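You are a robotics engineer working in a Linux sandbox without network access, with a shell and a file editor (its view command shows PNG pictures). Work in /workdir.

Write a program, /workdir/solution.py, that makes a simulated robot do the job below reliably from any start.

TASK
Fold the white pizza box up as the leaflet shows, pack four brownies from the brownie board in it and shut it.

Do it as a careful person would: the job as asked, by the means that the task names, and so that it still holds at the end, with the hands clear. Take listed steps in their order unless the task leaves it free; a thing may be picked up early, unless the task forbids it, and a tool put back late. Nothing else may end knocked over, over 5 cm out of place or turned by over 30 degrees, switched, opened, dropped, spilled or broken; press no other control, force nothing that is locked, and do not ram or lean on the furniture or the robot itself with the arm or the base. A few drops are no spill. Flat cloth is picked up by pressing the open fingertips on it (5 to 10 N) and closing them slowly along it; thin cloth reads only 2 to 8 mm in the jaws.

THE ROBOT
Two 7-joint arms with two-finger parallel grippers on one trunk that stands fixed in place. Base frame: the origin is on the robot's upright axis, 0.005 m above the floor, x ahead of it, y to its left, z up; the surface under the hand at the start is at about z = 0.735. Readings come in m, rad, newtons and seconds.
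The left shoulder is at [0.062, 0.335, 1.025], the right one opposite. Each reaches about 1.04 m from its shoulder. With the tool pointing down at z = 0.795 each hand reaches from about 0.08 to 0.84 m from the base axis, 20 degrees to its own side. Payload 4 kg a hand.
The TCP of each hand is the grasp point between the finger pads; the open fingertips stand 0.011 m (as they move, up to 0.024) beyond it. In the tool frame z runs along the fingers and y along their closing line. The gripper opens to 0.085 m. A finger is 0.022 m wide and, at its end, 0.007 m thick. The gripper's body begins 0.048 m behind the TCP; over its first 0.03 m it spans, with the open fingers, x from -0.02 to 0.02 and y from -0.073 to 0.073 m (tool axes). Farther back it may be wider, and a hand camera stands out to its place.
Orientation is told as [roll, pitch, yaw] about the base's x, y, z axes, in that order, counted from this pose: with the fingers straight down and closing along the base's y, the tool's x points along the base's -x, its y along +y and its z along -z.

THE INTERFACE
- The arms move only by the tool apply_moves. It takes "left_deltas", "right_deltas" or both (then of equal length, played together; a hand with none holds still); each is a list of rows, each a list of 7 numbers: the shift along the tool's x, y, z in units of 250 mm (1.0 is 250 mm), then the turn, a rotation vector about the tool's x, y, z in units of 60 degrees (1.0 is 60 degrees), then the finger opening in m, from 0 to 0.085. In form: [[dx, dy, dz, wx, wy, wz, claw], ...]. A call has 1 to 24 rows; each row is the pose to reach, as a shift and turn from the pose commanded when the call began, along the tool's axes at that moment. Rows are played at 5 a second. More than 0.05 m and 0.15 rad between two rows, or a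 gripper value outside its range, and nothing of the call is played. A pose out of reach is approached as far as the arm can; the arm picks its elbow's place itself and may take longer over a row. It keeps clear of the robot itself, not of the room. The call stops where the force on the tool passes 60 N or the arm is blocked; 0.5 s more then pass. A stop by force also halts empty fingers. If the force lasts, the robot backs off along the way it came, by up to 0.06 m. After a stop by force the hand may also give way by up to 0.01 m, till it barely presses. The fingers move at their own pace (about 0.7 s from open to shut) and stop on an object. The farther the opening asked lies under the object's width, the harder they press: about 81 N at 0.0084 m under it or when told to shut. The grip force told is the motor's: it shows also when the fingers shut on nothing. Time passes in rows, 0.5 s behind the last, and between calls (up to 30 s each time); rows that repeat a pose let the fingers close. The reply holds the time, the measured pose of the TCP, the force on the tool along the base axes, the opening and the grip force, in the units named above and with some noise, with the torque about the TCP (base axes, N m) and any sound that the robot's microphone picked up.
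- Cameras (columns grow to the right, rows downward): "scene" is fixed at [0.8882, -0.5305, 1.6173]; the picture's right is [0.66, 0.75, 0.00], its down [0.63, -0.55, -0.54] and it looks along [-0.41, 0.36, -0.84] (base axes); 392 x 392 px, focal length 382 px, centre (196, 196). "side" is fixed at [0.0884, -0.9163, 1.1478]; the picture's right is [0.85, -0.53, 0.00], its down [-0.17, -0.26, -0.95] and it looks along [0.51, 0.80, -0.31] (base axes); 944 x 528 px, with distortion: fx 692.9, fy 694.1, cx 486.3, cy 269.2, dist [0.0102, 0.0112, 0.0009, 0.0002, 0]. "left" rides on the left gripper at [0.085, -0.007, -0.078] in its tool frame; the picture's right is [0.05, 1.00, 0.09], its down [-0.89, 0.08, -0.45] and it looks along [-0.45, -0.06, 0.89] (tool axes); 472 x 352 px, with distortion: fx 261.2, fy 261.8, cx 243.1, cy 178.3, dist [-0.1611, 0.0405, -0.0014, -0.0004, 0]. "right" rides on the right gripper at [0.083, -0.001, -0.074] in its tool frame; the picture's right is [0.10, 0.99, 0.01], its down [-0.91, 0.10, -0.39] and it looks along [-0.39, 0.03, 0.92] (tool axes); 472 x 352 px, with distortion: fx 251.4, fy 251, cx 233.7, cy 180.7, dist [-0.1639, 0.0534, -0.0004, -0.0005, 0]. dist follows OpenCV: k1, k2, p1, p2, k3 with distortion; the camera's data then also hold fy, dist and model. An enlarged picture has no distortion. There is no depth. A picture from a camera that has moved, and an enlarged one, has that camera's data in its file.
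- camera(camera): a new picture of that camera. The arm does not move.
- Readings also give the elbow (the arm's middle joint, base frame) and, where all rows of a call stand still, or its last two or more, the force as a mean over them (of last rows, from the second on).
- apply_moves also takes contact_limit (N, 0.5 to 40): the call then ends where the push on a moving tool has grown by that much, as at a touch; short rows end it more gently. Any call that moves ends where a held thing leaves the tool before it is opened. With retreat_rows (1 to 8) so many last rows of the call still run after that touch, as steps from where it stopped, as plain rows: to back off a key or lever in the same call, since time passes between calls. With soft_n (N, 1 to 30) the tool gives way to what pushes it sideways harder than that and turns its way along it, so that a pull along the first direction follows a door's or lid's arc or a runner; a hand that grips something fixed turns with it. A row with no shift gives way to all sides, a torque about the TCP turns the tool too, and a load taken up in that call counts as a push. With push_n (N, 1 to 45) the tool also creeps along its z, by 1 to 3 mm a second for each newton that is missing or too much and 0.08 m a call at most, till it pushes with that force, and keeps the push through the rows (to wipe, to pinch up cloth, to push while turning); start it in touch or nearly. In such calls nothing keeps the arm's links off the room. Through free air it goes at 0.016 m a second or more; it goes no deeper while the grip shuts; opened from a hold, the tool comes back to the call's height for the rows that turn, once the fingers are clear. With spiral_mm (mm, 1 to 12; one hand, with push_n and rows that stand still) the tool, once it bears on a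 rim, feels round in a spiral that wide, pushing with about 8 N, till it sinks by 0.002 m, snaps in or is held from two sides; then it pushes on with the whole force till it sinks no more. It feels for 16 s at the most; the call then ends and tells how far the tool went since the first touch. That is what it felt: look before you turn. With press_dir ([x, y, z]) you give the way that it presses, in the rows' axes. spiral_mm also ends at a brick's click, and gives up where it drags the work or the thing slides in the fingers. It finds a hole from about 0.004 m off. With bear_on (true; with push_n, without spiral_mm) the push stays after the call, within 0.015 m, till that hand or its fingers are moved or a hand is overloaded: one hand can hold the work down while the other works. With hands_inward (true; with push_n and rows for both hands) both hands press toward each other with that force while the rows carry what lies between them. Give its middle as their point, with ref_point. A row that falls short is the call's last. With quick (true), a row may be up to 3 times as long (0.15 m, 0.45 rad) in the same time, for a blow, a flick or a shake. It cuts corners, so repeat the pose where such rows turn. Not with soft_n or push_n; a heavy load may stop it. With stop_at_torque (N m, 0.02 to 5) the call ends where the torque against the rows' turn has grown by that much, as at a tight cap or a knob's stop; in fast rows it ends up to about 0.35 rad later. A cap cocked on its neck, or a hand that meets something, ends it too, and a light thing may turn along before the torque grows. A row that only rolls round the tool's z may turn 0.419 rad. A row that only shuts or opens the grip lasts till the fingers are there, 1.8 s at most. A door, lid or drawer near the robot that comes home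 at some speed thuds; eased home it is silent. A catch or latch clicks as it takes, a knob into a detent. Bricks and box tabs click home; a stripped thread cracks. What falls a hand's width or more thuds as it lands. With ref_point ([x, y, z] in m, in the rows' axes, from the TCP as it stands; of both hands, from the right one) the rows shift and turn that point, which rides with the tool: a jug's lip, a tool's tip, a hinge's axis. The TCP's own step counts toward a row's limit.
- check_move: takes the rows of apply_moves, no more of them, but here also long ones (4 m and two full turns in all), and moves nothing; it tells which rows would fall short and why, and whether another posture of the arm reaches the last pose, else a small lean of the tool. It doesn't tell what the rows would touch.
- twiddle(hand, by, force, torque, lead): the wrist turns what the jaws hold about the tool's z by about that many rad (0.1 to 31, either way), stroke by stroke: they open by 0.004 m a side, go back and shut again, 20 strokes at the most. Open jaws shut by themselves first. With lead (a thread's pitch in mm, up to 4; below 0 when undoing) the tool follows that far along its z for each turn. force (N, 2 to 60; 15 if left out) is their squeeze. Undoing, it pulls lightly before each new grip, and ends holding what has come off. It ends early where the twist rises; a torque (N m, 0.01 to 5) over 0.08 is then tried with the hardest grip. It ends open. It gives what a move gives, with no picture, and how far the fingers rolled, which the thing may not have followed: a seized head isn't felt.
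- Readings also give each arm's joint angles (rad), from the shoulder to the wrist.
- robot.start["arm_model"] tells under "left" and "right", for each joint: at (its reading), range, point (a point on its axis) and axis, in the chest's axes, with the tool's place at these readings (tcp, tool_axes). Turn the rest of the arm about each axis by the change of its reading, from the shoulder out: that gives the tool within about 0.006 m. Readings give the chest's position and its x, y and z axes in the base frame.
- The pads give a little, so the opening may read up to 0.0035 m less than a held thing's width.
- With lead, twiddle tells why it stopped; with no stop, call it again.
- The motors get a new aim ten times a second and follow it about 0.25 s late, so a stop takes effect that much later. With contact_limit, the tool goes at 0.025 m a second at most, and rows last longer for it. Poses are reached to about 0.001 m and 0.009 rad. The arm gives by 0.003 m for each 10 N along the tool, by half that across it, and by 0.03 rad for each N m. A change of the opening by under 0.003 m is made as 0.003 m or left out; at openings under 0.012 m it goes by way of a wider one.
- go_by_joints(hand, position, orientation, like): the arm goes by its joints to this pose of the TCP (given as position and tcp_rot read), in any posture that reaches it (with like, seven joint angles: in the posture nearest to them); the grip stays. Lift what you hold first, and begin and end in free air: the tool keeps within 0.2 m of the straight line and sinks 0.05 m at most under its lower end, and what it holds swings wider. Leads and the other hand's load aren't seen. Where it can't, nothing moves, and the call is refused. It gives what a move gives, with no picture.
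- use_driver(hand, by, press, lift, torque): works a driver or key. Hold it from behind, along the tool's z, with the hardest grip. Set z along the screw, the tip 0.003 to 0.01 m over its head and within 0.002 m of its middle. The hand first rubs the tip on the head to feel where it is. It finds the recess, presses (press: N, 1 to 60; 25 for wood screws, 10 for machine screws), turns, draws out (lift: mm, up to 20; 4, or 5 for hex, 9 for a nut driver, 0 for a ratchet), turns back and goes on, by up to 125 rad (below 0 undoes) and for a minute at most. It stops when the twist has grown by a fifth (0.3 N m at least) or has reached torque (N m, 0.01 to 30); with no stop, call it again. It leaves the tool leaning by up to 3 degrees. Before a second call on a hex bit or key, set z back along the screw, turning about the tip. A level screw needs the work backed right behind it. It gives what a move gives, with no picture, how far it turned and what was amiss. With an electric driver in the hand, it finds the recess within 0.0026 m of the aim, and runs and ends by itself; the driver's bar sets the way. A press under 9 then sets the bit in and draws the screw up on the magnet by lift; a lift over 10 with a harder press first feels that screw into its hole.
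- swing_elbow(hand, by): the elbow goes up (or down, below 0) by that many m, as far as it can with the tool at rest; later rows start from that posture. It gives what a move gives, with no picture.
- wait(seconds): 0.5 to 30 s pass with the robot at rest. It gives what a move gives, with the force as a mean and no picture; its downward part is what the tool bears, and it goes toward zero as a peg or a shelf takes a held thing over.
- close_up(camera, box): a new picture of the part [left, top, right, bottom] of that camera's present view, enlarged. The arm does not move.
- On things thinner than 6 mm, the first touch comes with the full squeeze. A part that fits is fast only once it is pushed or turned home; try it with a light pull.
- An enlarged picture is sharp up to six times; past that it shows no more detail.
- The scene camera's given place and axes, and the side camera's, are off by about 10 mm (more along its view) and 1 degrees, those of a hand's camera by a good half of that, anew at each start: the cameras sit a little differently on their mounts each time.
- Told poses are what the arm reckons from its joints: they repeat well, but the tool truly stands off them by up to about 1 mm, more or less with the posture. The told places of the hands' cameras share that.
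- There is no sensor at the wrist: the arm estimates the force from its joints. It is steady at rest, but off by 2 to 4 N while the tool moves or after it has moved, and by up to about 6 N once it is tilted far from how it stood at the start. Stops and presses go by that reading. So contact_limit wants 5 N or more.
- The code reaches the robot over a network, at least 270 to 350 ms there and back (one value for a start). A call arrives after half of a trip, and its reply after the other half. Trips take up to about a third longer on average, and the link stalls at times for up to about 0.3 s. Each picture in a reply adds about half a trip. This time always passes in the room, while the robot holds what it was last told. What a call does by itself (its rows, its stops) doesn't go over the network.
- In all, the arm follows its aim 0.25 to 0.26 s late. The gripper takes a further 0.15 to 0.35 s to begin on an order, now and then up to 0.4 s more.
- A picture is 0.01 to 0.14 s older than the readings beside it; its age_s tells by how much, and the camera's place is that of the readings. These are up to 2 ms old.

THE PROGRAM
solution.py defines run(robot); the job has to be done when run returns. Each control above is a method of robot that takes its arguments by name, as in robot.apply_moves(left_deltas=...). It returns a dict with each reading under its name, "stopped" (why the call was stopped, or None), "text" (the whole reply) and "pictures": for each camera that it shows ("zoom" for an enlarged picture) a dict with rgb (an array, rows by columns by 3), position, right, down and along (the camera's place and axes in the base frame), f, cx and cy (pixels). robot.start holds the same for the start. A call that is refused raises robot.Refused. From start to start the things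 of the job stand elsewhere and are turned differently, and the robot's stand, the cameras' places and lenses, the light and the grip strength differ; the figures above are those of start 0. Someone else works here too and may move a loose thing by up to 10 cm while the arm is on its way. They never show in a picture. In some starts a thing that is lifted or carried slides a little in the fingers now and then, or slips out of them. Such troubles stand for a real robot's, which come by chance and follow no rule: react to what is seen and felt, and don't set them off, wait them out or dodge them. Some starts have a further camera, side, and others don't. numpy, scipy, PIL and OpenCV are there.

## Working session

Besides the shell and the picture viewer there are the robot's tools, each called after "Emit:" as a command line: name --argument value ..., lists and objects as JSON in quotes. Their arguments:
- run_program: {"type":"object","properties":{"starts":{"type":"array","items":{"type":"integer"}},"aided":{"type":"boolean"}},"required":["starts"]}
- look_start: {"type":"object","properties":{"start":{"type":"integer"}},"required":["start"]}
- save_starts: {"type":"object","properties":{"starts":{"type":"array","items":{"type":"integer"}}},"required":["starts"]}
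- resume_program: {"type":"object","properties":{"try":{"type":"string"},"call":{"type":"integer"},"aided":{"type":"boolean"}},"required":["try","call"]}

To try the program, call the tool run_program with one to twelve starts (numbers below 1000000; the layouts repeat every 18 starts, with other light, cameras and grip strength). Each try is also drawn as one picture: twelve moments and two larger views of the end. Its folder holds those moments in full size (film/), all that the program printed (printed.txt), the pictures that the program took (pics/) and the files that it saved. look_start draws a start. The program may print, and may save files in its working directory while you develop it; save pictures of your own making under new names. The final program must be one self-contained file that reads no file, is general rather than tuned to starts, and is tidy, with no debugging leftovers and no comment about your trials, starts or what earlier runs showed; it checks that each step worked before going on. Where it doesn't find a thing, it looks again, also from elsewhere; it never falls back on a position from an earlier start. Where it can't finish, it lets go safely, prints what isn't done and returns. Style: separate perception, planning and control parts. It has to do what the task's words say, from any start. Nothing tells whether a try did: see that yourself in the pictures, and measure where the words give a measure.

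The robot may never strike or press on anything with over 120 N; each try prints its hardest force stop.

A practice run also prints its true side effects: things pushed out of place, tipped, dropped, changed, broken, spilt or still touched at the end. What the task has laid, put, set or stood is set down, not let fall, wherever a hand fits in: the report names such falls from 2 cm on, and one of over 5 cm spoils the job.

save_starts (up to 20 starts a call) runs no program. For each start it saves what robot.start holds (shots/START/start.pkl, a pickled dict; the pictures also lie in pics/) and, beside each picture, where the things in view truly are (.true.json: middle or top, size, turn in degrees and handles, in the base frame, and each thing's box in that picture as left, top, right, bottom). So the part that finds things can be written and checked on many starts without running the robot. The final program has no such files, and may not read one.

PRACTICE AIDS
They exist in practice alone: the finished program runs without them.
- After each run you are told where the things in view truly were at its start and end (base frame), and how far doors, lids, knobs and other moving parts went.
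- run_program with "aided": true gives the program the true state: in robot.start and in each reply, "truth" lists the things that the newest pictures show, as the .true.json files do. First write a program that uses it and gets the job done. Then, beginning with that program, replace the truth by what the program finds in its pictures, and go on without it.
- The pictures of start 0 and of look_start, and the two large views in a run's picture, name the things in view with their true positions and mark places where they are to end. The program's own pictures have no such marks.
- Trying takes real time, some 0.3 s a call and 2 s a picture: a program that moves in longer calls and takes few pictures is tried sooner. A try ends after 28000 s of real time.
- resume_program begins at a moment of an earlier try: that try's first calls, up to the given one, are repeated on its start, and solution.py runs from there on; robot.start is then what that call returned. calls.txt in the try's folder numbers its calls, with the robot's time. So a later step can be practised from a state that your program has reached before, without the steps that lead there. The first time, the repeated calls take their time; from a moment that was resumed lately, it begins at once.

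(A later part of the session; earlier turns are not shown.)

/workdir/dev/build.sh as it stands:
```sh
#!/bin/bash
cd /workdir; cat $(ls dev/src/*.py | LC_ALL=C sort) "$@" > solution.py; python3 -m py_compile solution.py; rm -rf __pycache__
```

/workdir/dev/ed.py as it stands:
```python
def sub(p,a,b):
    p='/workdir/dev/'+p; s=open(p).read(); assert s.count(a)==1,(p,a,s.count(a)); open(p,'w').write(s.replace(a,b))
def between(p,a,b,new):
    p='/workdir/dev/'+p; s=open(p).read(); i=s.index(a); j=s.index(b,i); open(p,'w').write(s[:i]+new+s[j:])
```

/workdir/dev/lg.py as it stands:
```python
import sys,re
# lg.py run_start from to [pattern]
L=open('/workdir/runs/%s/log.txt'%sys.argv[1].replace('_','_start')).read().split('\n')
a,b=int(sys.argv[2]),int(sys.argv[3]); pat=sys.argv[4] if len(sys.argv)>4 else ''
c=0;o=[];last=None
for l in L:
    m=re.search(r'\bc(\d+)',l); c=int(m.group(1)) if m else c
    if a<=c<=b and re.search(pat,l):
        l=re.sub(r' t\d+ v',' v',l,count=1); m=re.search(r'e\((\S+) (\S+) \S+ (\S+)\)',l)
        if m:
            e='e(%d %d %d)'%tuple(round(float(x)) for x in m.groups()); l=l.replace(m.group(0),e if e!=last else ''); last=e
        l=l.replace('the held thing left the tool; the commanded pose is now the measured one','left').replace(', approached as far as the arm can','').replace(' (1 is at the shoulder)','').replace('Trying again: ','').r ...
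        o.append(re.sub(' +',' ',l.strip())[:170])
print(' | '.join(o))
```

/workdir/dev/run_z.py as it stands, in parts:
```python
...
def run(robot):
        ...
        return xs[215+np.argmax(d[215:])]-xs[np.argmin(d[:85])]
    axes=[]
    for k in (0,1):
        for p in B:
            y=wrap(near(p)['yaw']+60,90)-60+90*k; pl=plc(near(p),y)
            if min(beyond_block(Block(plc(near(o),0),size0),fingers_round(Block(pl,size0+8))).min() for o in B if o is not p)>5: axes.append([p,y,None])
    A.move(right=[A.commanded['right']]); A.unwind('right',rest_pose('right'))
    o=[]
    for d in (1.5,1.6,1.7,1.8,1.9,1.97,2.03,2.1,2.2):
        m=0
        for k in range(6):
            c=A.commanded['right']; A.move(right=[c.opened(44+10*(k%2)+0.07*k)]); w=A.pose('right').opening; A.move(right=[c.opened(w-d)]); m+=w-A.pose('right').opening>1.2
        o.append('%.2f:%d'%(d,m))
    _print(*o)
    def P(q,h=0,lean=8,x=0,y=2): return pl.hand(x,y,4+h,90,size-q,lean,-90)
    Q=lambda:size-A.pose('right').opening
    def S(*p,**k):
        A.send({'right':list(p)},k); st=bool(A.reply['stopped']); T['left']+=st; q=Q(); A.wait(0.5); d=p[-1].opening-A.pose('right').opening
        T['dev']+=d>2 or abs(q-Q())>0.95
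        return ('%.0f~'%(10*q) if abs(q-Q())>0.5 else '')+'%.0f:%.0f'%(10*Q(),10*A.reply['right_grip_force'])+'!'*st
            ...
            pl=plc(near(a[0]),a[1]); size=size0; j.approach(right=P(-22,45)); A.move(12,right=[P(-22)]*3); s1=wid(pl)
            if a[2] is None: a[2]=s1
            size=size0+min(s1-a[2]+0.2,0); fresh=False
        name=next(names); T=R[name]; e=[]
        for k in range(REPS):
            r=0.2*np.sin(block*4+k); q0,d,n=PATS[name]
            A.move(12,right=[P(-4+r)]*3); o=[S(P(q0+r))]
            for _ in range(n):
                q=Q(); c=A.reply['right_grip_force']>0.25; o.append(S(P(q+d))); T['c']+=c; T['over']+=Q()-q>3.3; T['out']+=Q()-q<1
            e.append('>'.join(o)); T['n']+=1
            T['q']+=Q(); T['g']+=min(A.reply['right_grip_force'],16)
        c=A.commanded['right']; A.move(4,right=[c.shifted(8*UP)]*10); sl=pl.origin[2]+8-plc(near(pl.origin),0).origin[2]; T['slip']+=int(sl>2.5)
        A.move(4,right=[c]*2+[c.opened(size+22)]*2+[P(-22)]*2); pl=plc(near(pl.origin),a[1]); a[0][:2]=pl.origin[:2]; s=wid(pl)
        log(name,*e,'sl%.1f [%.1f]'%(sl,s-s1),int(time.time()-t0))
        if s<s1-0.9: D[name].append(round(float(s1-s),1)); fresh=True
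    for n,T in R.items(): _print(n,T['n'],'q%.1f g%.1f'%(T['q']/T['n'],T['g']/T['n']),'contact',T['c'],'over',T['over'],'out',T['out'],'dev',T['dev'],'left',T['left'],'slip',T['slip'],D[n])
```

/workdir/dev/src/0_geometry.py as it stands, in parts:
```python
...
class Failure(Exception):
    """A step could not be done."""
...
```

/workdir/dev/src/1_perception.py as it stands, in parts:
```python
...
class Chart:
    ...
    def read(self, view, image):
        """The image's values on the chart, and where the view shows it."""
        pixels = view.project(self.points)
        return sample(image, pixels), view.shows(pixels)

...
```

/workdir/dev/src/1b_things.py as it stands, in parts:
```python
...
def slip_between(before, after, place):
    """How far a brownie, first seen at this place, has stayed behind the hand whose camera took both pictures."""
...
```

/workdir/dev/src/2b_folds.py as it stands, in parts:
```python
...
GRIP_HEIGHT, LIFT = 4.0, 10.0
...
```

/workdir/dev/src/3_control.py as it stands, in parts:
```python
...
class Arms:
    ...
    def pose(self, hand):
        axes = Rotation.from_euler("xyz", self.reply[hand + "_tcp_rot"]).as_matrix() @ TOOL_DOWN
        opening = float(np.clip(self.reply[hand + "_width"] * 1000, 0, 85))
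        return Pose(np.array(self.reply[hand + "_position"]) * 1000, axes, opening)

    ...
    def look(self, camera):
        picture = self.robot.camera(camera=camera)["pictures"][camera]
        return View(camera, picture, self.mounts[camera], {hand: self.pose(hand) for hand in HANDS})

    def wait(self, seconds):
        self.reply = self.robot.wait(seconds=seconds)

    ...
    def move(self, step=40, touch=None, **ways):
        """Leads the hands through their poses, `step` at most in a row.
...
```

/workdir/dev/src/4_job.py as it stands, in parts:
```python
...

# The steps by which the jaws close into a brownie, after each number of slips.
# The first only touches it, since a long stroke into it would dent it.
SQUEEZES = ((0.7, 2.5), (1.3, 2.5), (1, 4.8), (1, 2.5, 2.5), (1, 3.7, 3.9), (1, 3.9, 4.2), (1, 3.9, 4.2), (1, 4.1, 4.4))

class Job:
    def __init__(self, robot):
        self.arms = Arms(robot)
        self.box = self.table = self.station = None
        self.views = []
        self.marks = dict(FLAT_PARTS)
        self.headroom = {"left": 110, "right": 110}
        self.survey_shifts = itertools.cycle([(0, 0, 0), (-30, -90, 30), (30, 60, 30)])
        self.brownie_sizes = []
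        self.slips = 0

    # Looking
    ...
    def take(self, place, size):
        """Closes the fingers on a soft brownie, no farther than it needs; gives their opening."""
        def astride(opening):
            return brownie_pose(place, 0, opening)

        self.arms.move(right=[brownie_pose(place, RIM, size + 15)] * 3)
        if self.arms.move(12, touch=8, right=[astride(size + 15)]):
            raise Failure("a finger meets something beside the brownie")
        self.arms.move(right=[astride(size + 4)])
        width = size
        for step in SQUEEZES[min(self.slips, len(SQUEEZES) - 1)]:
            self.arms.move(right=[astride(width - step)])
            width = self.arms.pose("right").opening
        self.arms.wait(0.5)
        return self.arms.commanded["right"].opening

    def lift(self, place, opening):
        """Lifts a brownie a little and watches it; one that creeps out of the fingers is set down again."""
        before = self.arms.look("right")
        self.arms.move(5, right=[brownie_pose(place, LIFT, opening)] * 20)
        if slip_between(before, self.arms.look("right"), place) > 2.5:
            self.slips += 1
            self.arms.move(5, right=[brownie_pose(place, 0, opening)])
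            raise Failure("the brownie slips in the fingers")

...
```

Emit:
run_program --starts '[92,95,76]' --aided true

```text
start 92: the program ran to its end; ended at 1346 s after 914 calls; force stops 0; side effects: brownie broken; brownie broken; brownie broken; the hand isn't clear of brownie; picture: runs/150_start92/film.png
truly, at the start (base frame, m): white pizza box middle [0.477, 0.198, 0.736], turned -92.0 degrees; brownie middle [0.445, -0.04, 0.761], turned -142.0 degrees; white pizza box inside top [0.479, 0.198, 0.737], turned -92.0 degrees; brownie middle [0.418, -0.147, 0.761], turned 60.0 degrees; brownie middle [0.503, -0.207, 0.761], turned -26.0 degrees; brownie middle [0.539, -0.077, 0.761], turned -102.0 degrees; white pizza box back wall middle [0.575, 0.194, 0.736], turned to -0.0 degrees (shut 90.0, open 0.0); white pizza box left side middle [0.481, 0.306, 0.736], turned to 0.0 degrees (shut 90.0, open 0.0); white pizza box left back ear middle [0.579, 0.302, 0.736], turned to 0.0 degrees (shut 90.0, open 0.0); white pizza box front wall middle [0.379, 0.202, 0.736], turned to -0.0 degrees (shut 90.0, open 0.0); white pizza box right side middle [0.473, 0.09, 0.736], turned to 0.0 degrees (shut 90.0, open 0.0); white pizza box wall top middle [0.354, 0.203, 0.736], turned to -0.0 degrees (shut 90.0, open 0.0); white pizza box left front ear middle [0.381, 0.31, 0.736], turned to -0.0 degrees (shut 90.0, open 0.0); white pizza box right back ear middle [0.57, 0.086, 0.736], turned to 0.0 degrees (shut 90.0, open 0.0); white pizza box inner wall middle [0.329, 0.204, 0.736], turned to 0.0 degrees (shut 90.0, open 0.0); white pizza box lid middle [0.668, 0.191, 0.736], turned to 0.0 degrees (shut 90.0, open 0.0)
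truly, at the end (base frame, m): white pizza box middle [0.477, 0.198, 0.736], turned -92.0 degrees; brownie middle [0.446, -0.039, 0.761], turned -142.0 degrees; white pizza box inside top [0.479, 0.198, 0.737], turned -92.0 degrees; brownie middle [0.417, -0.149, 0.761], turned 60.0 degrees; brownie middle [0.504, -0.208, 0.761], turned -26.0 degrees; brownie middle [0.54, -0.079, 0.761], turned -102.0 degrees; brownie board middle [0.472, -0.126, 0.741], turned 67.0 degrees; white pizza box right side middle [0.473, 0.09, 0.736], turned to 0.0 degrees (shut 90.0, open 0.0); white pizza box right front ear middle [0.372, 0.094, 0.736], turned to -0.0 degrees (shut 90.0, open 0.0); white pizza box back wall middle [0.575, 0.194, 0.736], turned to -0.0 degrees (shut 90.0, open 0.0); white pizza box left side middle [0.481, 0.306, 0.736], turned to 0.0 degrees (shut 90.0, open 0.0); white pizza box left back ear middle [0.579, 0.302, 0.736], turned to 0.0 degrees (shut 90.0, open 0.0); white pizza box front wall middle [0.379, 0.202, 0.736], turned to -0.0 degrees (shut 90.0, open 0.0); white pizza box right back ear middle [0.57, 0.086, 0.736], turned to 0.0 degrees (shut 90.0, open 0.0); white pizza box wall top middle [0.354, 0.203, 0.736], turned to -0.0 degrees (shut 90.0, open 0.0); white pizza box left front ear middle [0.381, 0.31, 0.736], turned to -0.0 degrees (shut 90.0, open 0.0)
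truly, parts that move: white pizza box back wall turns from 90 (shut) to 0 (open) degrees: -0 at the start, -0 to -0 on the way, -0 at the end; white pizza box left side turns from 90 (shut) to 0 (open) degrees: 0 at the start, 0 to 0 on the way, 0 at the end; white pizza box left back ear turns from 90 (shut) to 0 (open) degrees: 0 at the start, 0 to 0 on the way, 0 at the end; white pizza box front wall turns from 90 (shut) to 0 (open) degrees: -0 at the start, -0 to -0 on the way, -0 at the end; white pizza box right side turns from 90 (shut) to 0 (open) degrees: 0 at the start, 0 to 0 on the way, 0 at the end; white pizza box wall top turns from 90 (shut) to 0 (open) degrees: -0 at the start, -0 to -0 on the way, -0 at the end; white pizza box left front ear turns from 90 (shut) to 0 (open) degrees: -0 at the start, -0 to -0 on the way, -0 at the end; white pizza box right back ear turns from 90 (shut) to 0 (open) degrees: 0 at the start, 0 to 0 on the way, 0 at the end
1.50:0 1.60:0 1.70:0 1.80:0 1.90:0 1.97:1 2.03:2 2.10:1 2.20:3
d1.9 32 q5.6 g1.2 contact 55 over 2 out 3 dev 2 left 6 slip 3 [2.4, 2.4, 2.6, 2.8]
d2.05 32 q5.8 g1.1 contact 56 over 1 out 1 dev 2 left 4 slip 2 [2.6, 2.2, 2.6, 1.4]
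d2.2 32 q6.0 g1.2 contact 58 over 4 out 0 dev 3 left 4 slip 1 [3.0, 2.0]

start 95: the program ran to its end; ended at 1256 s after 876 calls; force stops 0; side effects: the hand isn't clear of brownie; picture: runs/150_start95/film.png
truly, at the start (base frame, m): white pizza box middle [0.391, 0.291, 0.751], turned -24.0 degrees; brownie middle [0.406, -0.175, 0.775], turned -176.0 degrees; white pizza box inside top [0.391, 0.293, 0.752], turned -24.0 degrees; brownie middle [0.46, -0.02, 0.775], turned -162.0 degrees; brownie middle [0.385, -0.031, 0.775], turned -108.0 degrees; brownie middle [0.5, -0.121, 0.775], turned -112.0 degrees; white pizza box right side middle [0.49, 0.247, 0.751], turned to 0.0 degrees (shut 90.0, open 0.0); white pizza box right back ear middle [0.529, 0.337, 0.751], turned to 0.0 degrees (shut 90.0, open 0.0); white pizza box right front ear middle [0.449, 0.156, 0.751], turned to -0.0 degrees (shut 90.0, open 0.0); white pizza box back wall middle [0.43, 0.381, 0.751], turned to -0.0 degrees (shut 90.0, open 0.0); white pizza box front wall middle [0.351, 0.201, 0.751], turned to -0.0 degrees (shut 90.0, open 0.0); white pizza box wall top middle [0.341, 0.178, 0.751], turned to -0.0 degrees (shut 90.0, open 0.0); brownie board middle [0.446, -0.091, 0.755], turned 107.0 degrees; white pizza box inner wall middle [0.331, 0.156, 0.751], turned to 0.0 degrees (shut 90.0, open 0.0); white pizza box right lid wing middle [0.559, 0.429, 0.751], turned to 0.0 degrees (shut 90.0, open 0.0); box leaflet middle [0.77, -0.159, 0.882], turned -104.0 degrees
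truly, at the end (base frame, m): white pizza box middle [0.391, 0.291, 0.751], turned -24.0 degrees; brownie middle [0.407, -0.171, 0.775], turned -176.0 degrees; white pizza box inside top [0.391, 0.293, 0.752], turned -24.0 degrees; brownie middle [0.466, -0.003, 0.775], turned -162.0 degrees; brownie middle [0.385, -0.031, 0.775], turned -108.0 degrees; brownie middle [0.5, -0.121, 0.775], turned -112.0 degrees; brownie board middle [0.446, -0.091, 0.755], turned 107.0 degrees; white pizza box right front ear middle [0.449, 0.156, 0.751], turned to -0.0 degrees (shut 90.0, open 0.0); white pizza box inner wall middle [0.331, 0.156, 0.751], turned to 0.0 degrees (shut 90.0, open 0.0); white pizza box wall top middle [0.341, 0.178, 0.751], turned to -0.0 degrees (shut 90.0, open 0.0); white pizza box front wall middle [0.351, 0.201, 0.751], turned to -0.0 degrees (shut 90.0, open 0.0); white pizza box right side middle [0.49, 0.247, 0.751], turned to 0.0 degrees (shut 90.0, open 0.0); white pizza box right back ear middle [0.529, 0.337, 0.751], turned to 0.0 degrees (shut 90.0, open 0.0); white pizza box back wall middle [0.43, 0.381, 0.751], turned to -0.0 degrees (shut 90.0, open 0.0); white pizza box right lid wing middle [0.559, 0.429, 0.751], turned to 0.0 degrees (shut 90.0, open 0.0); white pizza box left side middle [0.292, 0.335, 0.751], turned to 0.0 degrees (shut 90.0, open 0.0)
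truly, parts that move: white pizza box right side turns from 90 (shut) to 0 (open) degrees: 0 at the start, 0 to 0 on the way, 0 at the end; white pizza box right back ear turns from 90 (shut) to 0 (open) degrees: 0 at the start, 0 to 0 on the way, 0 at the end; white pizza box right front ear turns from 90 (shut) to 0 (open) degrees: -0 at the start, -0 to -0 on the way, -0 at the end; white pizza box back wall turns from 90 (shut) to 0 (open) degrees: -0 at the start, -0 to -0 on the way, -0 at the end; white pizza box front wall turns from 90 (shut) to 0 (open) degrees: -0 at the start, -0 to -0 on the way, -0 at the end; white pizza box wall top turns from 90 (shut) to 0 (open) degrees: -0 at the start, -0 to -0 on the way, -0 at the end; white pizza box inner wall turns from 90 (shut) to 0 (open) degrees: 0 at the start, 0 to 0 on the way, 0 at the end; white pizza box right lid wing turns from 90 (shut) to 0 (open) degrees: 0 at the start, 0 to 0 on the way, 0 at the end
1.50:0 1.60:1 1.70:0 1.80:3 1.90:3 1.97:3 2.03:5 2.10:6 2.20:6
d1.9 32 q5.7 g1.6 contact 50 over 3 out 4 dev 5 left 13 slip 8 []
d2.05 32 q6.1 g1.4 contact 53 over 3 out 0 dev 3 left 5 slip 8 [1.0]
d2.2 32 q6.0 g1.6 contact 52 over 0 out 0 dev 2 left 9 slip 8 []

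start 76: the program ran to its end; ended at 1298 s after 889 calls; force stops 0; side effects: brownie broken; the hand isn't clear of brownie; picture: runs/150_start76/film.png
truly, at the start (base frame, m): white pizza box middle [0.48, 0.111, 0.742], turned -115.0 degrees; brownie middle [0.436, -0.258, 0.766], turned 90.0 degrees; white pizza box inside top [0.481, 0.11, 0.744], turned -115.0 degrees; brownie middle [0.517, -0.233, 0.766], turned 20.0 degrees; brownie middle [0.548, -0.327, 0.766], turned 18.0 degrees; brownie middle [0.45, -0.334, 0.766], turned 149.0 degrees; brownie board middle [0.492, -0.274, 0.747], turned 10.0 degrees; white pizza box right side middle [0.434, 0.013, 0.742], turned to 0.0 degrees (shut 90.0, open 0.0); white pizza box front wall middle [0.391, 0.153, 0.742], turned to -0.0 degrees (shut 90.0, open 0.0); white pizza box wall top middle [0.369, 0.164, 0.742], turned to -0.0 degrees (shut 90.0, open 0.0); white pizza box right front ear middle [0.343, 0.056, 0.742], turned to -0.0 degrees (shut 90.0, open 0.0); white pizza box back wall middle [0.569, 0.069, 0.742], turned to -0.0 degrees (shut 90.0, open 0.0); white pizza box inner wall middle [0.346, 0.174, 0.742], turned to 0.0 degrees (shut 90.0, open 0.0); white pizza box right back ear middle [0.522, -0.029, 0.742], turned to 0.0 degrees (shut 90.0, open 0.0); white pizza box left side middle [0.526, 0.209, 0.742], turned to 0.0 degrees (shut 90.0, open 0.0); white pizza box left front ear middle [0.435, 0.251, 0.742], turned to -0.0 degrees (shut 90.0, open 0.0)
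truly, at the end (base frame, m): white pizza box middle [0.48, 0.111, 0.742], turned -115.0 degrees; brownie middle [0.437, -0.258, 0.766], turned 90.0 degrees; white pizza box inside top [0.481, 0.11, 0.744], turned -115.0 degrees; brownie middle [0.518, -0.231, 0.766], turned 20.0 degrees; brownie middle [0.548, -0.327, 0.766], turned 18.0 degrees; brownie middle [0.462, -0.353, 0.765], turned 133.0 degrees; brownie board middle [0.492, -0.274, 0.747], turned 10.0 degrees; white pizza box right lid wing middle [0.613, -0.061, 0.742], turned to 0.0 degrees (shut 90.0, open 0.0); white pizza box right back ear middle [0.522, -0.029, 0.742], turned to 0.0 degrees (shut 90.0, open 0.0); white pizza box right side middle [0.434, 0.013, 0.742], turned to 0.0 degrees (shut 90.0, open 0.0); box leaflet middle [0.782, -0.345, 0.874], turned -86.0 degrees; white pizza box lid middle [0.653, 0.029, 0.742], turned to 0.0 degrees (shut 90.0, open 0.0); white pizza box back wall middle [0.569, 0.069, 0.742], turned to -0.0 degrees (shut 90.0, open 0.0); white pizza box lid flap middle [0.733, -0.009, 0.742], turned to 0.0 degrees (shut 90.0, open 0.0); white pizza box right front ear middle [0.343, 0.056, 0.742], turned to -0.0 degrees (shut 90.0, open 0.0); white pizza box front wall middle [0.391, 0.153, 0.742], turned to -0.0 degrees (shut 90.0, open 0.0)
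truly, parts that move: white pizza box right side turns from 90 (shut) to 0 (open) degrees: 0 at the start, 0 to 0 on the way, 0 at the end; white pizza box front wall turns from 90 (shut) to 0 (open) degrees: -0 at the start, -0 to -0 on the way, -0 at the end; white pizza box wall top turns from 90 (shut) to 0 (open) degrees: -0 at the start, -0 to -0 on the way, -0 at the end; white pizza box right front ear turns from 90 (shut) to 0 (open) degrees: -0 at the start, -0 to -0 on the way, -0 at the end; white pizza box back wall turns from 90 (shut) to 0 (open) degrees: -0 at the start, -0 to -0 on the way, -0 at the end; white pizza box inner wall turns from 90 (shut) to 0 (open) degrees: 0 at the start, 0 to 0 on the way, 0 at the end; white pizza box right back ear turns from 90 (shut) to 0 (open) degrees: 0 at the start, 0 to 0 on the way, 0 at the end; white pizza box left side turns from 90 (shut) to 0 (open) degrees: 0 at the start, 0 to 0 on the way, 0 at the end
1.50:0 1.60:1 1.70:1 1.80:0 1.90:2 1.97:2 2.03:4 2.10:5 2.20:6
d1.9 32 q5.2 g1.3 contact 43 over 2 out 13 dev 2 left 4 slip 2 [9.6, 1.6, 15.8]
d2.05 32 q6.1 g1.6 contact 49 over 2 out 2 dev 0 left 3 slip 0 [13.0]
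d2.2 32 q6.5 g1.7 contact 48 over 8 out 0 dev 0 left 5 slip 0 [1.2]
```

```bash
cd /workdir && python3 - <<'E'
s=open('dev/run_z.py').read()
a=s.index("    o=[]\n    for d in (1.5"); b=s.index("    def P(q,h=0,lean")
s=s[:a]+s[b:]
s=s.replace("o.append(S(P(q+d)));","o.append(S(*[P(q+x,y=2+u) for x,u in d]));")
s=s.replace("d=p[-1].opening-A.pose('right').opening","d=0")
open('dev/run_z.py','w').write(s)
E
cat > /tmp/p.py <<'E'

PATS={'base':(0.7,[(2.5,0)],2),
'moving':(0.7,[(2.5,1.2),(2.5,0),(2.5,0)],2),
'back.9':(0.7,[(2.5,1.2),(0.9,0),(0.9,0),(0.9,0)],2),
'back1.4':(0.7,[(2.5,1.2),(1.4,0),(1.4,0),(1.4,0)],2),
}; BLOCKS=24; REPS=4
E
dev/build.sh dev/dbg.py /tmp/p.py dev/run_z.py
```

```text
(no output)
```

Emit:
run_program --starts '[92]' --aided true

```text
start 92: the program ran to its end; ended at 1298 s after 817 calls; force stops 0; side effects: brownie broken; brownie broken; brownie broken; brownie broken; the hand isn't clear of brownie; picture: runs/151_start92/film.png
truly, at the start (base frame, m): white pizza box middle [0.477, 0.198, 0.736], turned -92.0 degrees; brownie middle [0.445, -0.04, 0.761], turned -142.0 degrees; white pizza box inside top [0.479, 0.198, 0.737], turned -92.0 degrees; brownie middle [0.418, -0.147, 0.761], turned 60.0 degrees; brownie middle [0.503, -0.207, 0.761], turned -26.0 degrees; brownie middle [0.539, -0.077, 0.761], turned -102.0 degrees; white pizza box back wall middle [0.575, 0.194, 0.736], turned to -0.0 degrees (shut 90.0, open 0.0); white pizza box left side middle [0.481, 0.306, 0.736], turned to 0.0 degrees (shut 90.0, open 0.0); white pizza box left back ear middle [0.579, 0.302, 0.736], turned to 0.0 degrees (shut 90.0, open 0.0); white pizza box front wall middle [0.379, 0.202, 0.736], turned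 to -0.0 degrees (shut 90.0, open 0.0); white pizza box right side middle [0.473, 0.09, 0.736], turned to 0.0 degrees (shut 90.0, open 0.0); white pizza box wall top middle [0.354, 0.203, 0.736], turned to -0.0 degrees (shut 90.0, open 0.0); white pizza box left front ear middle [0.381, 0.31, 0.736], turned to -0.0 degrees (shut 90.0, open 0.0); white pizza box right back ear middle [0.57, 0.086, 0.736], turned to 0.0 degrees (shut 90.0, open 0.0); white pizza box inner wall middle [0.329, 0.204, 0.736], turned to 0.0 degrees (shut 90.0, open 0.0); white pizza box lid middle [0.668, 0.191, 0.736], turned to 0.0 degrees (shut 90.0, open 0.0)
truly, at the end (base frame, m): white pizza box middle [0.477, 0.198, 0.736], turned -92.0 degrees; brownie middle [0.464, -0.124, 0.761], turned 61.0 degrees; white pizza box inside top [0.479, 0.198, 0.737], turned -92.0 degrees; brownie middle [0.506, -0.203, 0.761], turned -26.0 degrees; brownie middle [0.536, -0.07, 0.761], turned -102.0 degrees; brownie middle [0.452, -0.04, 0.761], turned -142.0 degrees; brownie board middle [0.472, -0.126, 0.741], turned 67.0 degrees; white pizza box right back ear middle [0.57, 0.086, 0.736], turned to 0.0 degrees (shut 90.0, open 0.0); white pizza box right side middle [0.473, 0.09, 0.736], turned to 0.0 degrees (shut 90.0, open 0.0); white pizza box right lid wing middle [0.667, 0.092, 0.736], turned to 0.0 degrees (shut 90.0, open 0.0); white pizza box right front ear middle [0.372, 0.094, 0.736], turned to -0.0 degrees (shut 90.0, open 0.0); box leaflet middle [0.759, -0.16, 0.867], turned -87.0 degrees; white pizza box back wall middle [0.575, 0.194, 0.736], turned to -0.0 degrees (shut 90.0, open 0.0); white pizza box left side middle [0.481, 0.306, 0.736], turned to 0.0 degrees (shut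 90.0, open 0.0); white pizza box left back ear middle [0.579, 0.302, 0.736], turned to 0.0 degrees (shut 90.0, open 0.0); white pizza box front wall middle [0.379, 0.202, 0.736], turned to -0.0 degrees (shut 90.0, open 0.0)
truly, parts that move: white pizza box back wall turns from 90 (shut) to 0 (open) degrees: -0 at the start, -0 to -0 on the way, -0 at the end; white pizza box left side turns from 90 (shut) to 0 (open) degrees: 0 at the start, 0 to 0 on the way, 0 at the end; white pizza box left back ear turns from 90 (shut) to 0 (open) degrees: 0 at the start, 0 to 0 on the way, 0 at the end; white pizza box front wall turns from 90 (shut) to 0 (open) degrees: -0 at the start, -0 to -0 on the way, -0 at the end; white pizza box right side turns from 90 (shut) to 0 (open) degrees: 0 at the start, 0 to 0 on the way, 0 at the end; white pizza box wall top turns from 90 (shut) to 0 (open) degrees: -0 at the start, -0 to -0 on the way, -0 at the end; white pizza box left front ear turns from 90 (shut) to 0 (open) degrees: -0 at the start, -0 to -0 on the way, -0 at the end; white pizza box right back ear turns from 90 (shut) to 0 (open) degrees: 0 at the start, 0 to 0 on the way, 0 at the end
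base 24 q6.4 g1.0 contact 27 over 13 out 0 dev 0 left 10 slip 3 [3.6, 3.2, 2.8, 4.0, 9.8]
moving 24 q6.6 g1.0 contact 26 over 18 out 0 dev 2 left 6 slip 2 [4.2, 2.6, 2.8, 3.8]
back.9 24 q0.7 g0.6 contact 24 over 0 out 48 dev 0 left 0 slip 6 []
back1.4 24 q3.9 g1.1 contact 34 over 1 out 11 dev 4 left 0 slip 2 [1.2, 2.4, 3.4]
```

```bash
cd /workdir && sort -s -k1,1 runs/151_start92/log.txt | sed 's/:[0-9]*//g'
```

```text
back.9 8>12>16 4>8>12 0>4>12 0>4>8 sl8.0 [0.0] 166
back.9 4>12>16 4>8>12 0>0>0 8>12>16 sl8.0 [-0.4] 423
back.9 4>12>16 4>8>4 4>4>8 0>4>8 sl8.0 [0.0] 682
back.9 1>1>5 1>1>5 1>1>9 5>9>5 sl3.0 [0.0] 941
back.9 5>1>-3 -3>-3>-6 5>1>1 1>-3>-6 sl8.0 [-0.8] 1164
back.9 8>4>4 4>4>4 12>8>8 8>8>4 sl8.0 [1.2] 1380
back1.4 8>24>47 8>20>31 8>28>51 4>28>35 sl5.0 [-1.2] 227
back1.4 8>16>28 0>39>55 4>24>39 0>20>35 sl6.0 [-0.2] 489
back1.4 4>20>28 8>35>55 4>24>43 4>12>39 sl1.0 [0.0] 750
back1.4 1>1~17>25 -3>-3>25 1>1~21>29 5>5~17>33 sl1.0 [0.0] 1006
back1.4 5>33>48 9>21>48 9>17>33 5>33>44 sl2.0 [-2.4] 1223
back1.4 4>31~4>31 4>31>39 0>0>31 12>39>55 sl2.0 [-3.4] 1430
base 4>31>59 8>35!>70 0>39>59! 4>35>59 sl2.0 [-3.6] 59
base 4>20~28!>43! 4>31>67 0>31>70 0>31>63 sl1.0 [-3.2] 286
base 8>31!>67 8>35>74 4>31>59 0>28>51! sl7.0 [-2.8] 543
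base 4>24!>55 4>31>67 0>28>67 8>43>59! sl3.0 [-4.0] 809
base 1>33>72 5>25!>64 5>29>60 -3>25>64 sl-1.0 [-0.8] 1064
base 27>62>81! 3>34>66 3>34>66 3>34>66 sl8.0 [-9.8] 1271
moving 0>31>59 0>31>59 0>31>59 12>39>70 sl8.0 [-4.2] 96
moving 4>-74~28!>43! 4>31>59 12>39>74 8>35>70 sl0.0 [-2.6] 348
moving 4>39>67 0>35>59! 0>28>67 8>35>74 sl0.0 [-2.8] 609
moving 1>36>68 5>40>72 1>40>75 5>40>13~87! sl0.0 [0.0] 875
moving 5>33>72 1>29>68 5>33>72 9>44>75 sl0.0 [-0.8] 1120
moving 2>37>68 10>45>64! -2>29>53 6>37>61! sl5.0 [-3.8] 1329
```

```bash
cd /workdir && head -3 runs/151_start92/log.txt; grep back runs/151_start92/log.txt | sort -s -k1,1
```

```text
base 4:15>31:17>59:12 8:15>35:21!>70:17 0:7>39:8>59:7! 4:0>35:0>59:6 sl2.0 [-3.6] 59
moving 0:0>31:0>59:1 0:1>31:2>59:1 0:1>31:0>59:1 12:0>39:0>70:0 sl8.0 [-4.2] 96
back.9 8:7>12:12>16:10 4:2>8:2>12:11 0:12>4:2>12:6 0:7>4:2>8:17 sl8.0 [0.0] 166
back.9 8:7>12:12>16:10 4:2>8:2>12:11 0:12>4:2>12:6 0:7>4:2>8:17 sl8.0 [0.0] 166
back.9 4:10>12:6>16:15 4:7>8:7>12:8 0:8>0:1>0:7 8:9>12:14>16:8 sl8.0 [-0.4] 423
back.9 4:10>12:10>16:6 4:7>8:10>4:9 4:13>4:13>8:7 0:1>4:4>8:7 sl8.0 [0.0] 682
back.9 1:5>1:1>5:7 1:6>1:2>5:2 1:6>1:4>9:12 5:6>9:8>5:1 sl3.0 [0.0] 941
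back.9 5:1>1:0>-3:0 -3:0>-3:0>-6:0 5:0>1:0>1:0 1:0>-3:1>-6:0 sl8.0 [-0.8] 1164
back.9 8:0>4:1>4:0 4:1>4:0>4:0 12:0>8:0>8:0 8:1>8:0>4:1 sl8.0 [1.2] 1380
back1.4 8:6>24:3>47:13 8:13>20:11>31:9 8:10>28:13>51:11 4:1>28:8>35:11 sl5.0 [-1.2] 227
back1.4 8:3>16:11>28:7 0:0>39:15>55:16 4:5>24:4>39:16 0:7>20:3>35:16 sl6.0 [-0.2] 489
back1.4 4:2>20:13>28:11 8:10>35:9>55:18 4:8>24:11>43:9 4:9>12:5>39:12 sl1.0 [0.0] 750
back1.4 1:7>1~17:12>25:10 -3:0>-3:1>25:8 1:7>1~21:8>29:7 5:11>5~17:14>33:17 sl1.0 [0.0] 1006
back1.4 5:1>33:10>48:8 9:6>21:6>48:10 9:9>17:12>33:10 5:1>33:4>44:6 sl2.0 [-2.4] 1223
back1.4 4:1>31~4:1>31:5 4:2>31:1>39:11 0:0>0:0>31:0 12:0>39:6>55:11 sl2.0 [-3.4] 1430
```

```bash
cd /workdir && python3 - <<'E'
exec(open('dev/ed.py').read())
p='src/4_job.py'
s=open('dev/'+p).read()
a=s.index("# The steps by which the jaws close"); b=s.index("\n\nclass Job")
s=s[:a]+'''# How far the jaws close into a brownie, at first and at most. A long stroke into it would
# dent it, so they go in by the shortest step that they make when asked for a nudge.
FIRST_SQUEEZE, MOST_SQUEEZE = 3.2, 11.0
NUDGE, JAW_STEP = 2.15, 2.75
'''+s[b:]
open('dev/'+p,'w').write(s)
sub(p,"        self.slips = 0\n","        self.squeeze = FIRST_SQUEEZE\n")
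sub(p,'''        width = size
        for step in SQUEEZES[min(self.slips, len(SQUEEZES) - 1)]:
            self.arms.move(right=[astride(width - step)])
            width = self.arms.pose("right").opening
        self.arms.wait(0.5)
        return self.arms.commanded["right"].opening
''','''        opening = size + 0.4 - (self.squeeze + 0.4) % JAW_STEP
        for _ in range(8):
            self.arms.move(right=[astride(opening)])
            self.arms.wait(0.5)
            width = self.arms.pose("right").opening
            if size - width > self.squeeze - JAW_STEP / 2:
                return width
            opening = width - NUDGE - (0.3 if width - opening > 1.5 else 0)
        raise Failure("the fingers don't close on the brownie")

    def grip_harder(self, by):
        self.squeeze = min(self.squeeze + by, MOST_SQUEEZE)
''')
sub(p,'''        if slip_between(before, self.arms.look("right"), place) > 2.5:
            self.slips += 1
''','''        slip = slip_between(before, self.arms.look("right"), place)
        if slip > 2.5:
            self.grip_harder(0.5 + 0.8 * slip / LIFT)
''')
sub(p,'''            self.slips += 1
''','''            self.grip_harder(0.6)
''')
E
python3 dev/lg.py 142_92 255 296 'locate|see_lid|PRINT'; python3 dev/lg.py 142_95 255 296 'locate|see_lid|PRINT';  python3 dev/lg.py 142_87 255 300 'locate|see_lid|PRINT'; python3 dev/lg.py 131_76 255 300 'locate|see_lid|PRINT'
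```

```text
c257 v56 locate 0.99 e(-1 -1 0) L=40 RLW=92 | c257 v56 see_lid 39,77,-2,92,90 | c274 v60 locate 1.00 e(0 0 0) | c274 v60 see_lid 36,72,36,90,92 | c277 v62 locate 0.99 | PRINT c292 the brownie isn't where it was.
c269 v56 locate 0.97 e(0 0 0) L=42 RLW=92 | c269 v56 see_lid 39,78,2,90,90 | c286 v60 locate 0.99 | c286 v60 see_lid 30,74,34,90,90 | c289 v62 locate 0.99
c278 v56 locate 0.97 e(0 -1 0) L=39 RLW=93 | c278 v56 see_lid 39,75,0,90,92 | c295 v60 locate 0.97 e(0 0 0) | c295 v60 see_lid 36,72,34,90,92 | c298 v62 locate 0.95 e(0 -1 0)
c264 v56 locate 1.00 e(1 -1 0) L=42 RLW=92 | c264 v56 see_lid 39,78,-2,94,92 | c280 v60 locate 1.00 e(0 -1 0) | c280 v60 see_lid 33,73,34,92,90 | c283 v62 locate 1.00
```

```bash
cd /workdir; ls dev dev/src; cat dev/build.sh; cat dev/run_a.py; wc -l dev/src/*
```

```text
dev:
build.sh
dbg.py
ed.py
last.sh
lg.py
lib0.py
lib1.py
load.py
mont.py
pt.py
pts.py
resume.py
run_a.py
run_b.py
run_x.py
run_y.py
run_z.py
show.py
src
sum.py
surveys.pkl
t1.py
t_bd.py
t_blank.py
t_board.py
t_br.py
t_charts.py
t_col.py
t_ear.py
t_gap.py
t_lid.py
t_plan.py
t_table.py
tables.pkl
takes.py

dev/src:
0_geometry.py
1_perception.py
1b_things.py
2a_planning.py
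2b_folds.py
2c_places.py
3_control.py
4_job.py
#!/bin/bash
cd /workdir; cat $(ls dev/src/*.py | LC_ALL=C sort) "$@" > solution.py; python3 -m py_compile solution.py; rm -rf __pycache__

_init=Job.__init__
def init(s,r): _init(s,r); JOB[0]=s
Job.__init__=init
_run=run
def run(robot):
    try: _run(Counted(robot))
    except Exception as e:
        print('CRASH',e); log(traceback.format_exc()[-900:])
    log('END',' '.join('%s=%d'%kv for kv in sorted(SEEN.items())))
  180 dev/src/0_geometry.py
  329 dev/src/1_perception.py
  202 dev/src/1b_things.py
  129 dev/src/2a_planning.py
  310 dev/src/2b_folds.py
  157 dev/src/2c_places.py
  134 dev/src/3_control.py
  427 dev/src/4_job.py
 1868 total
```

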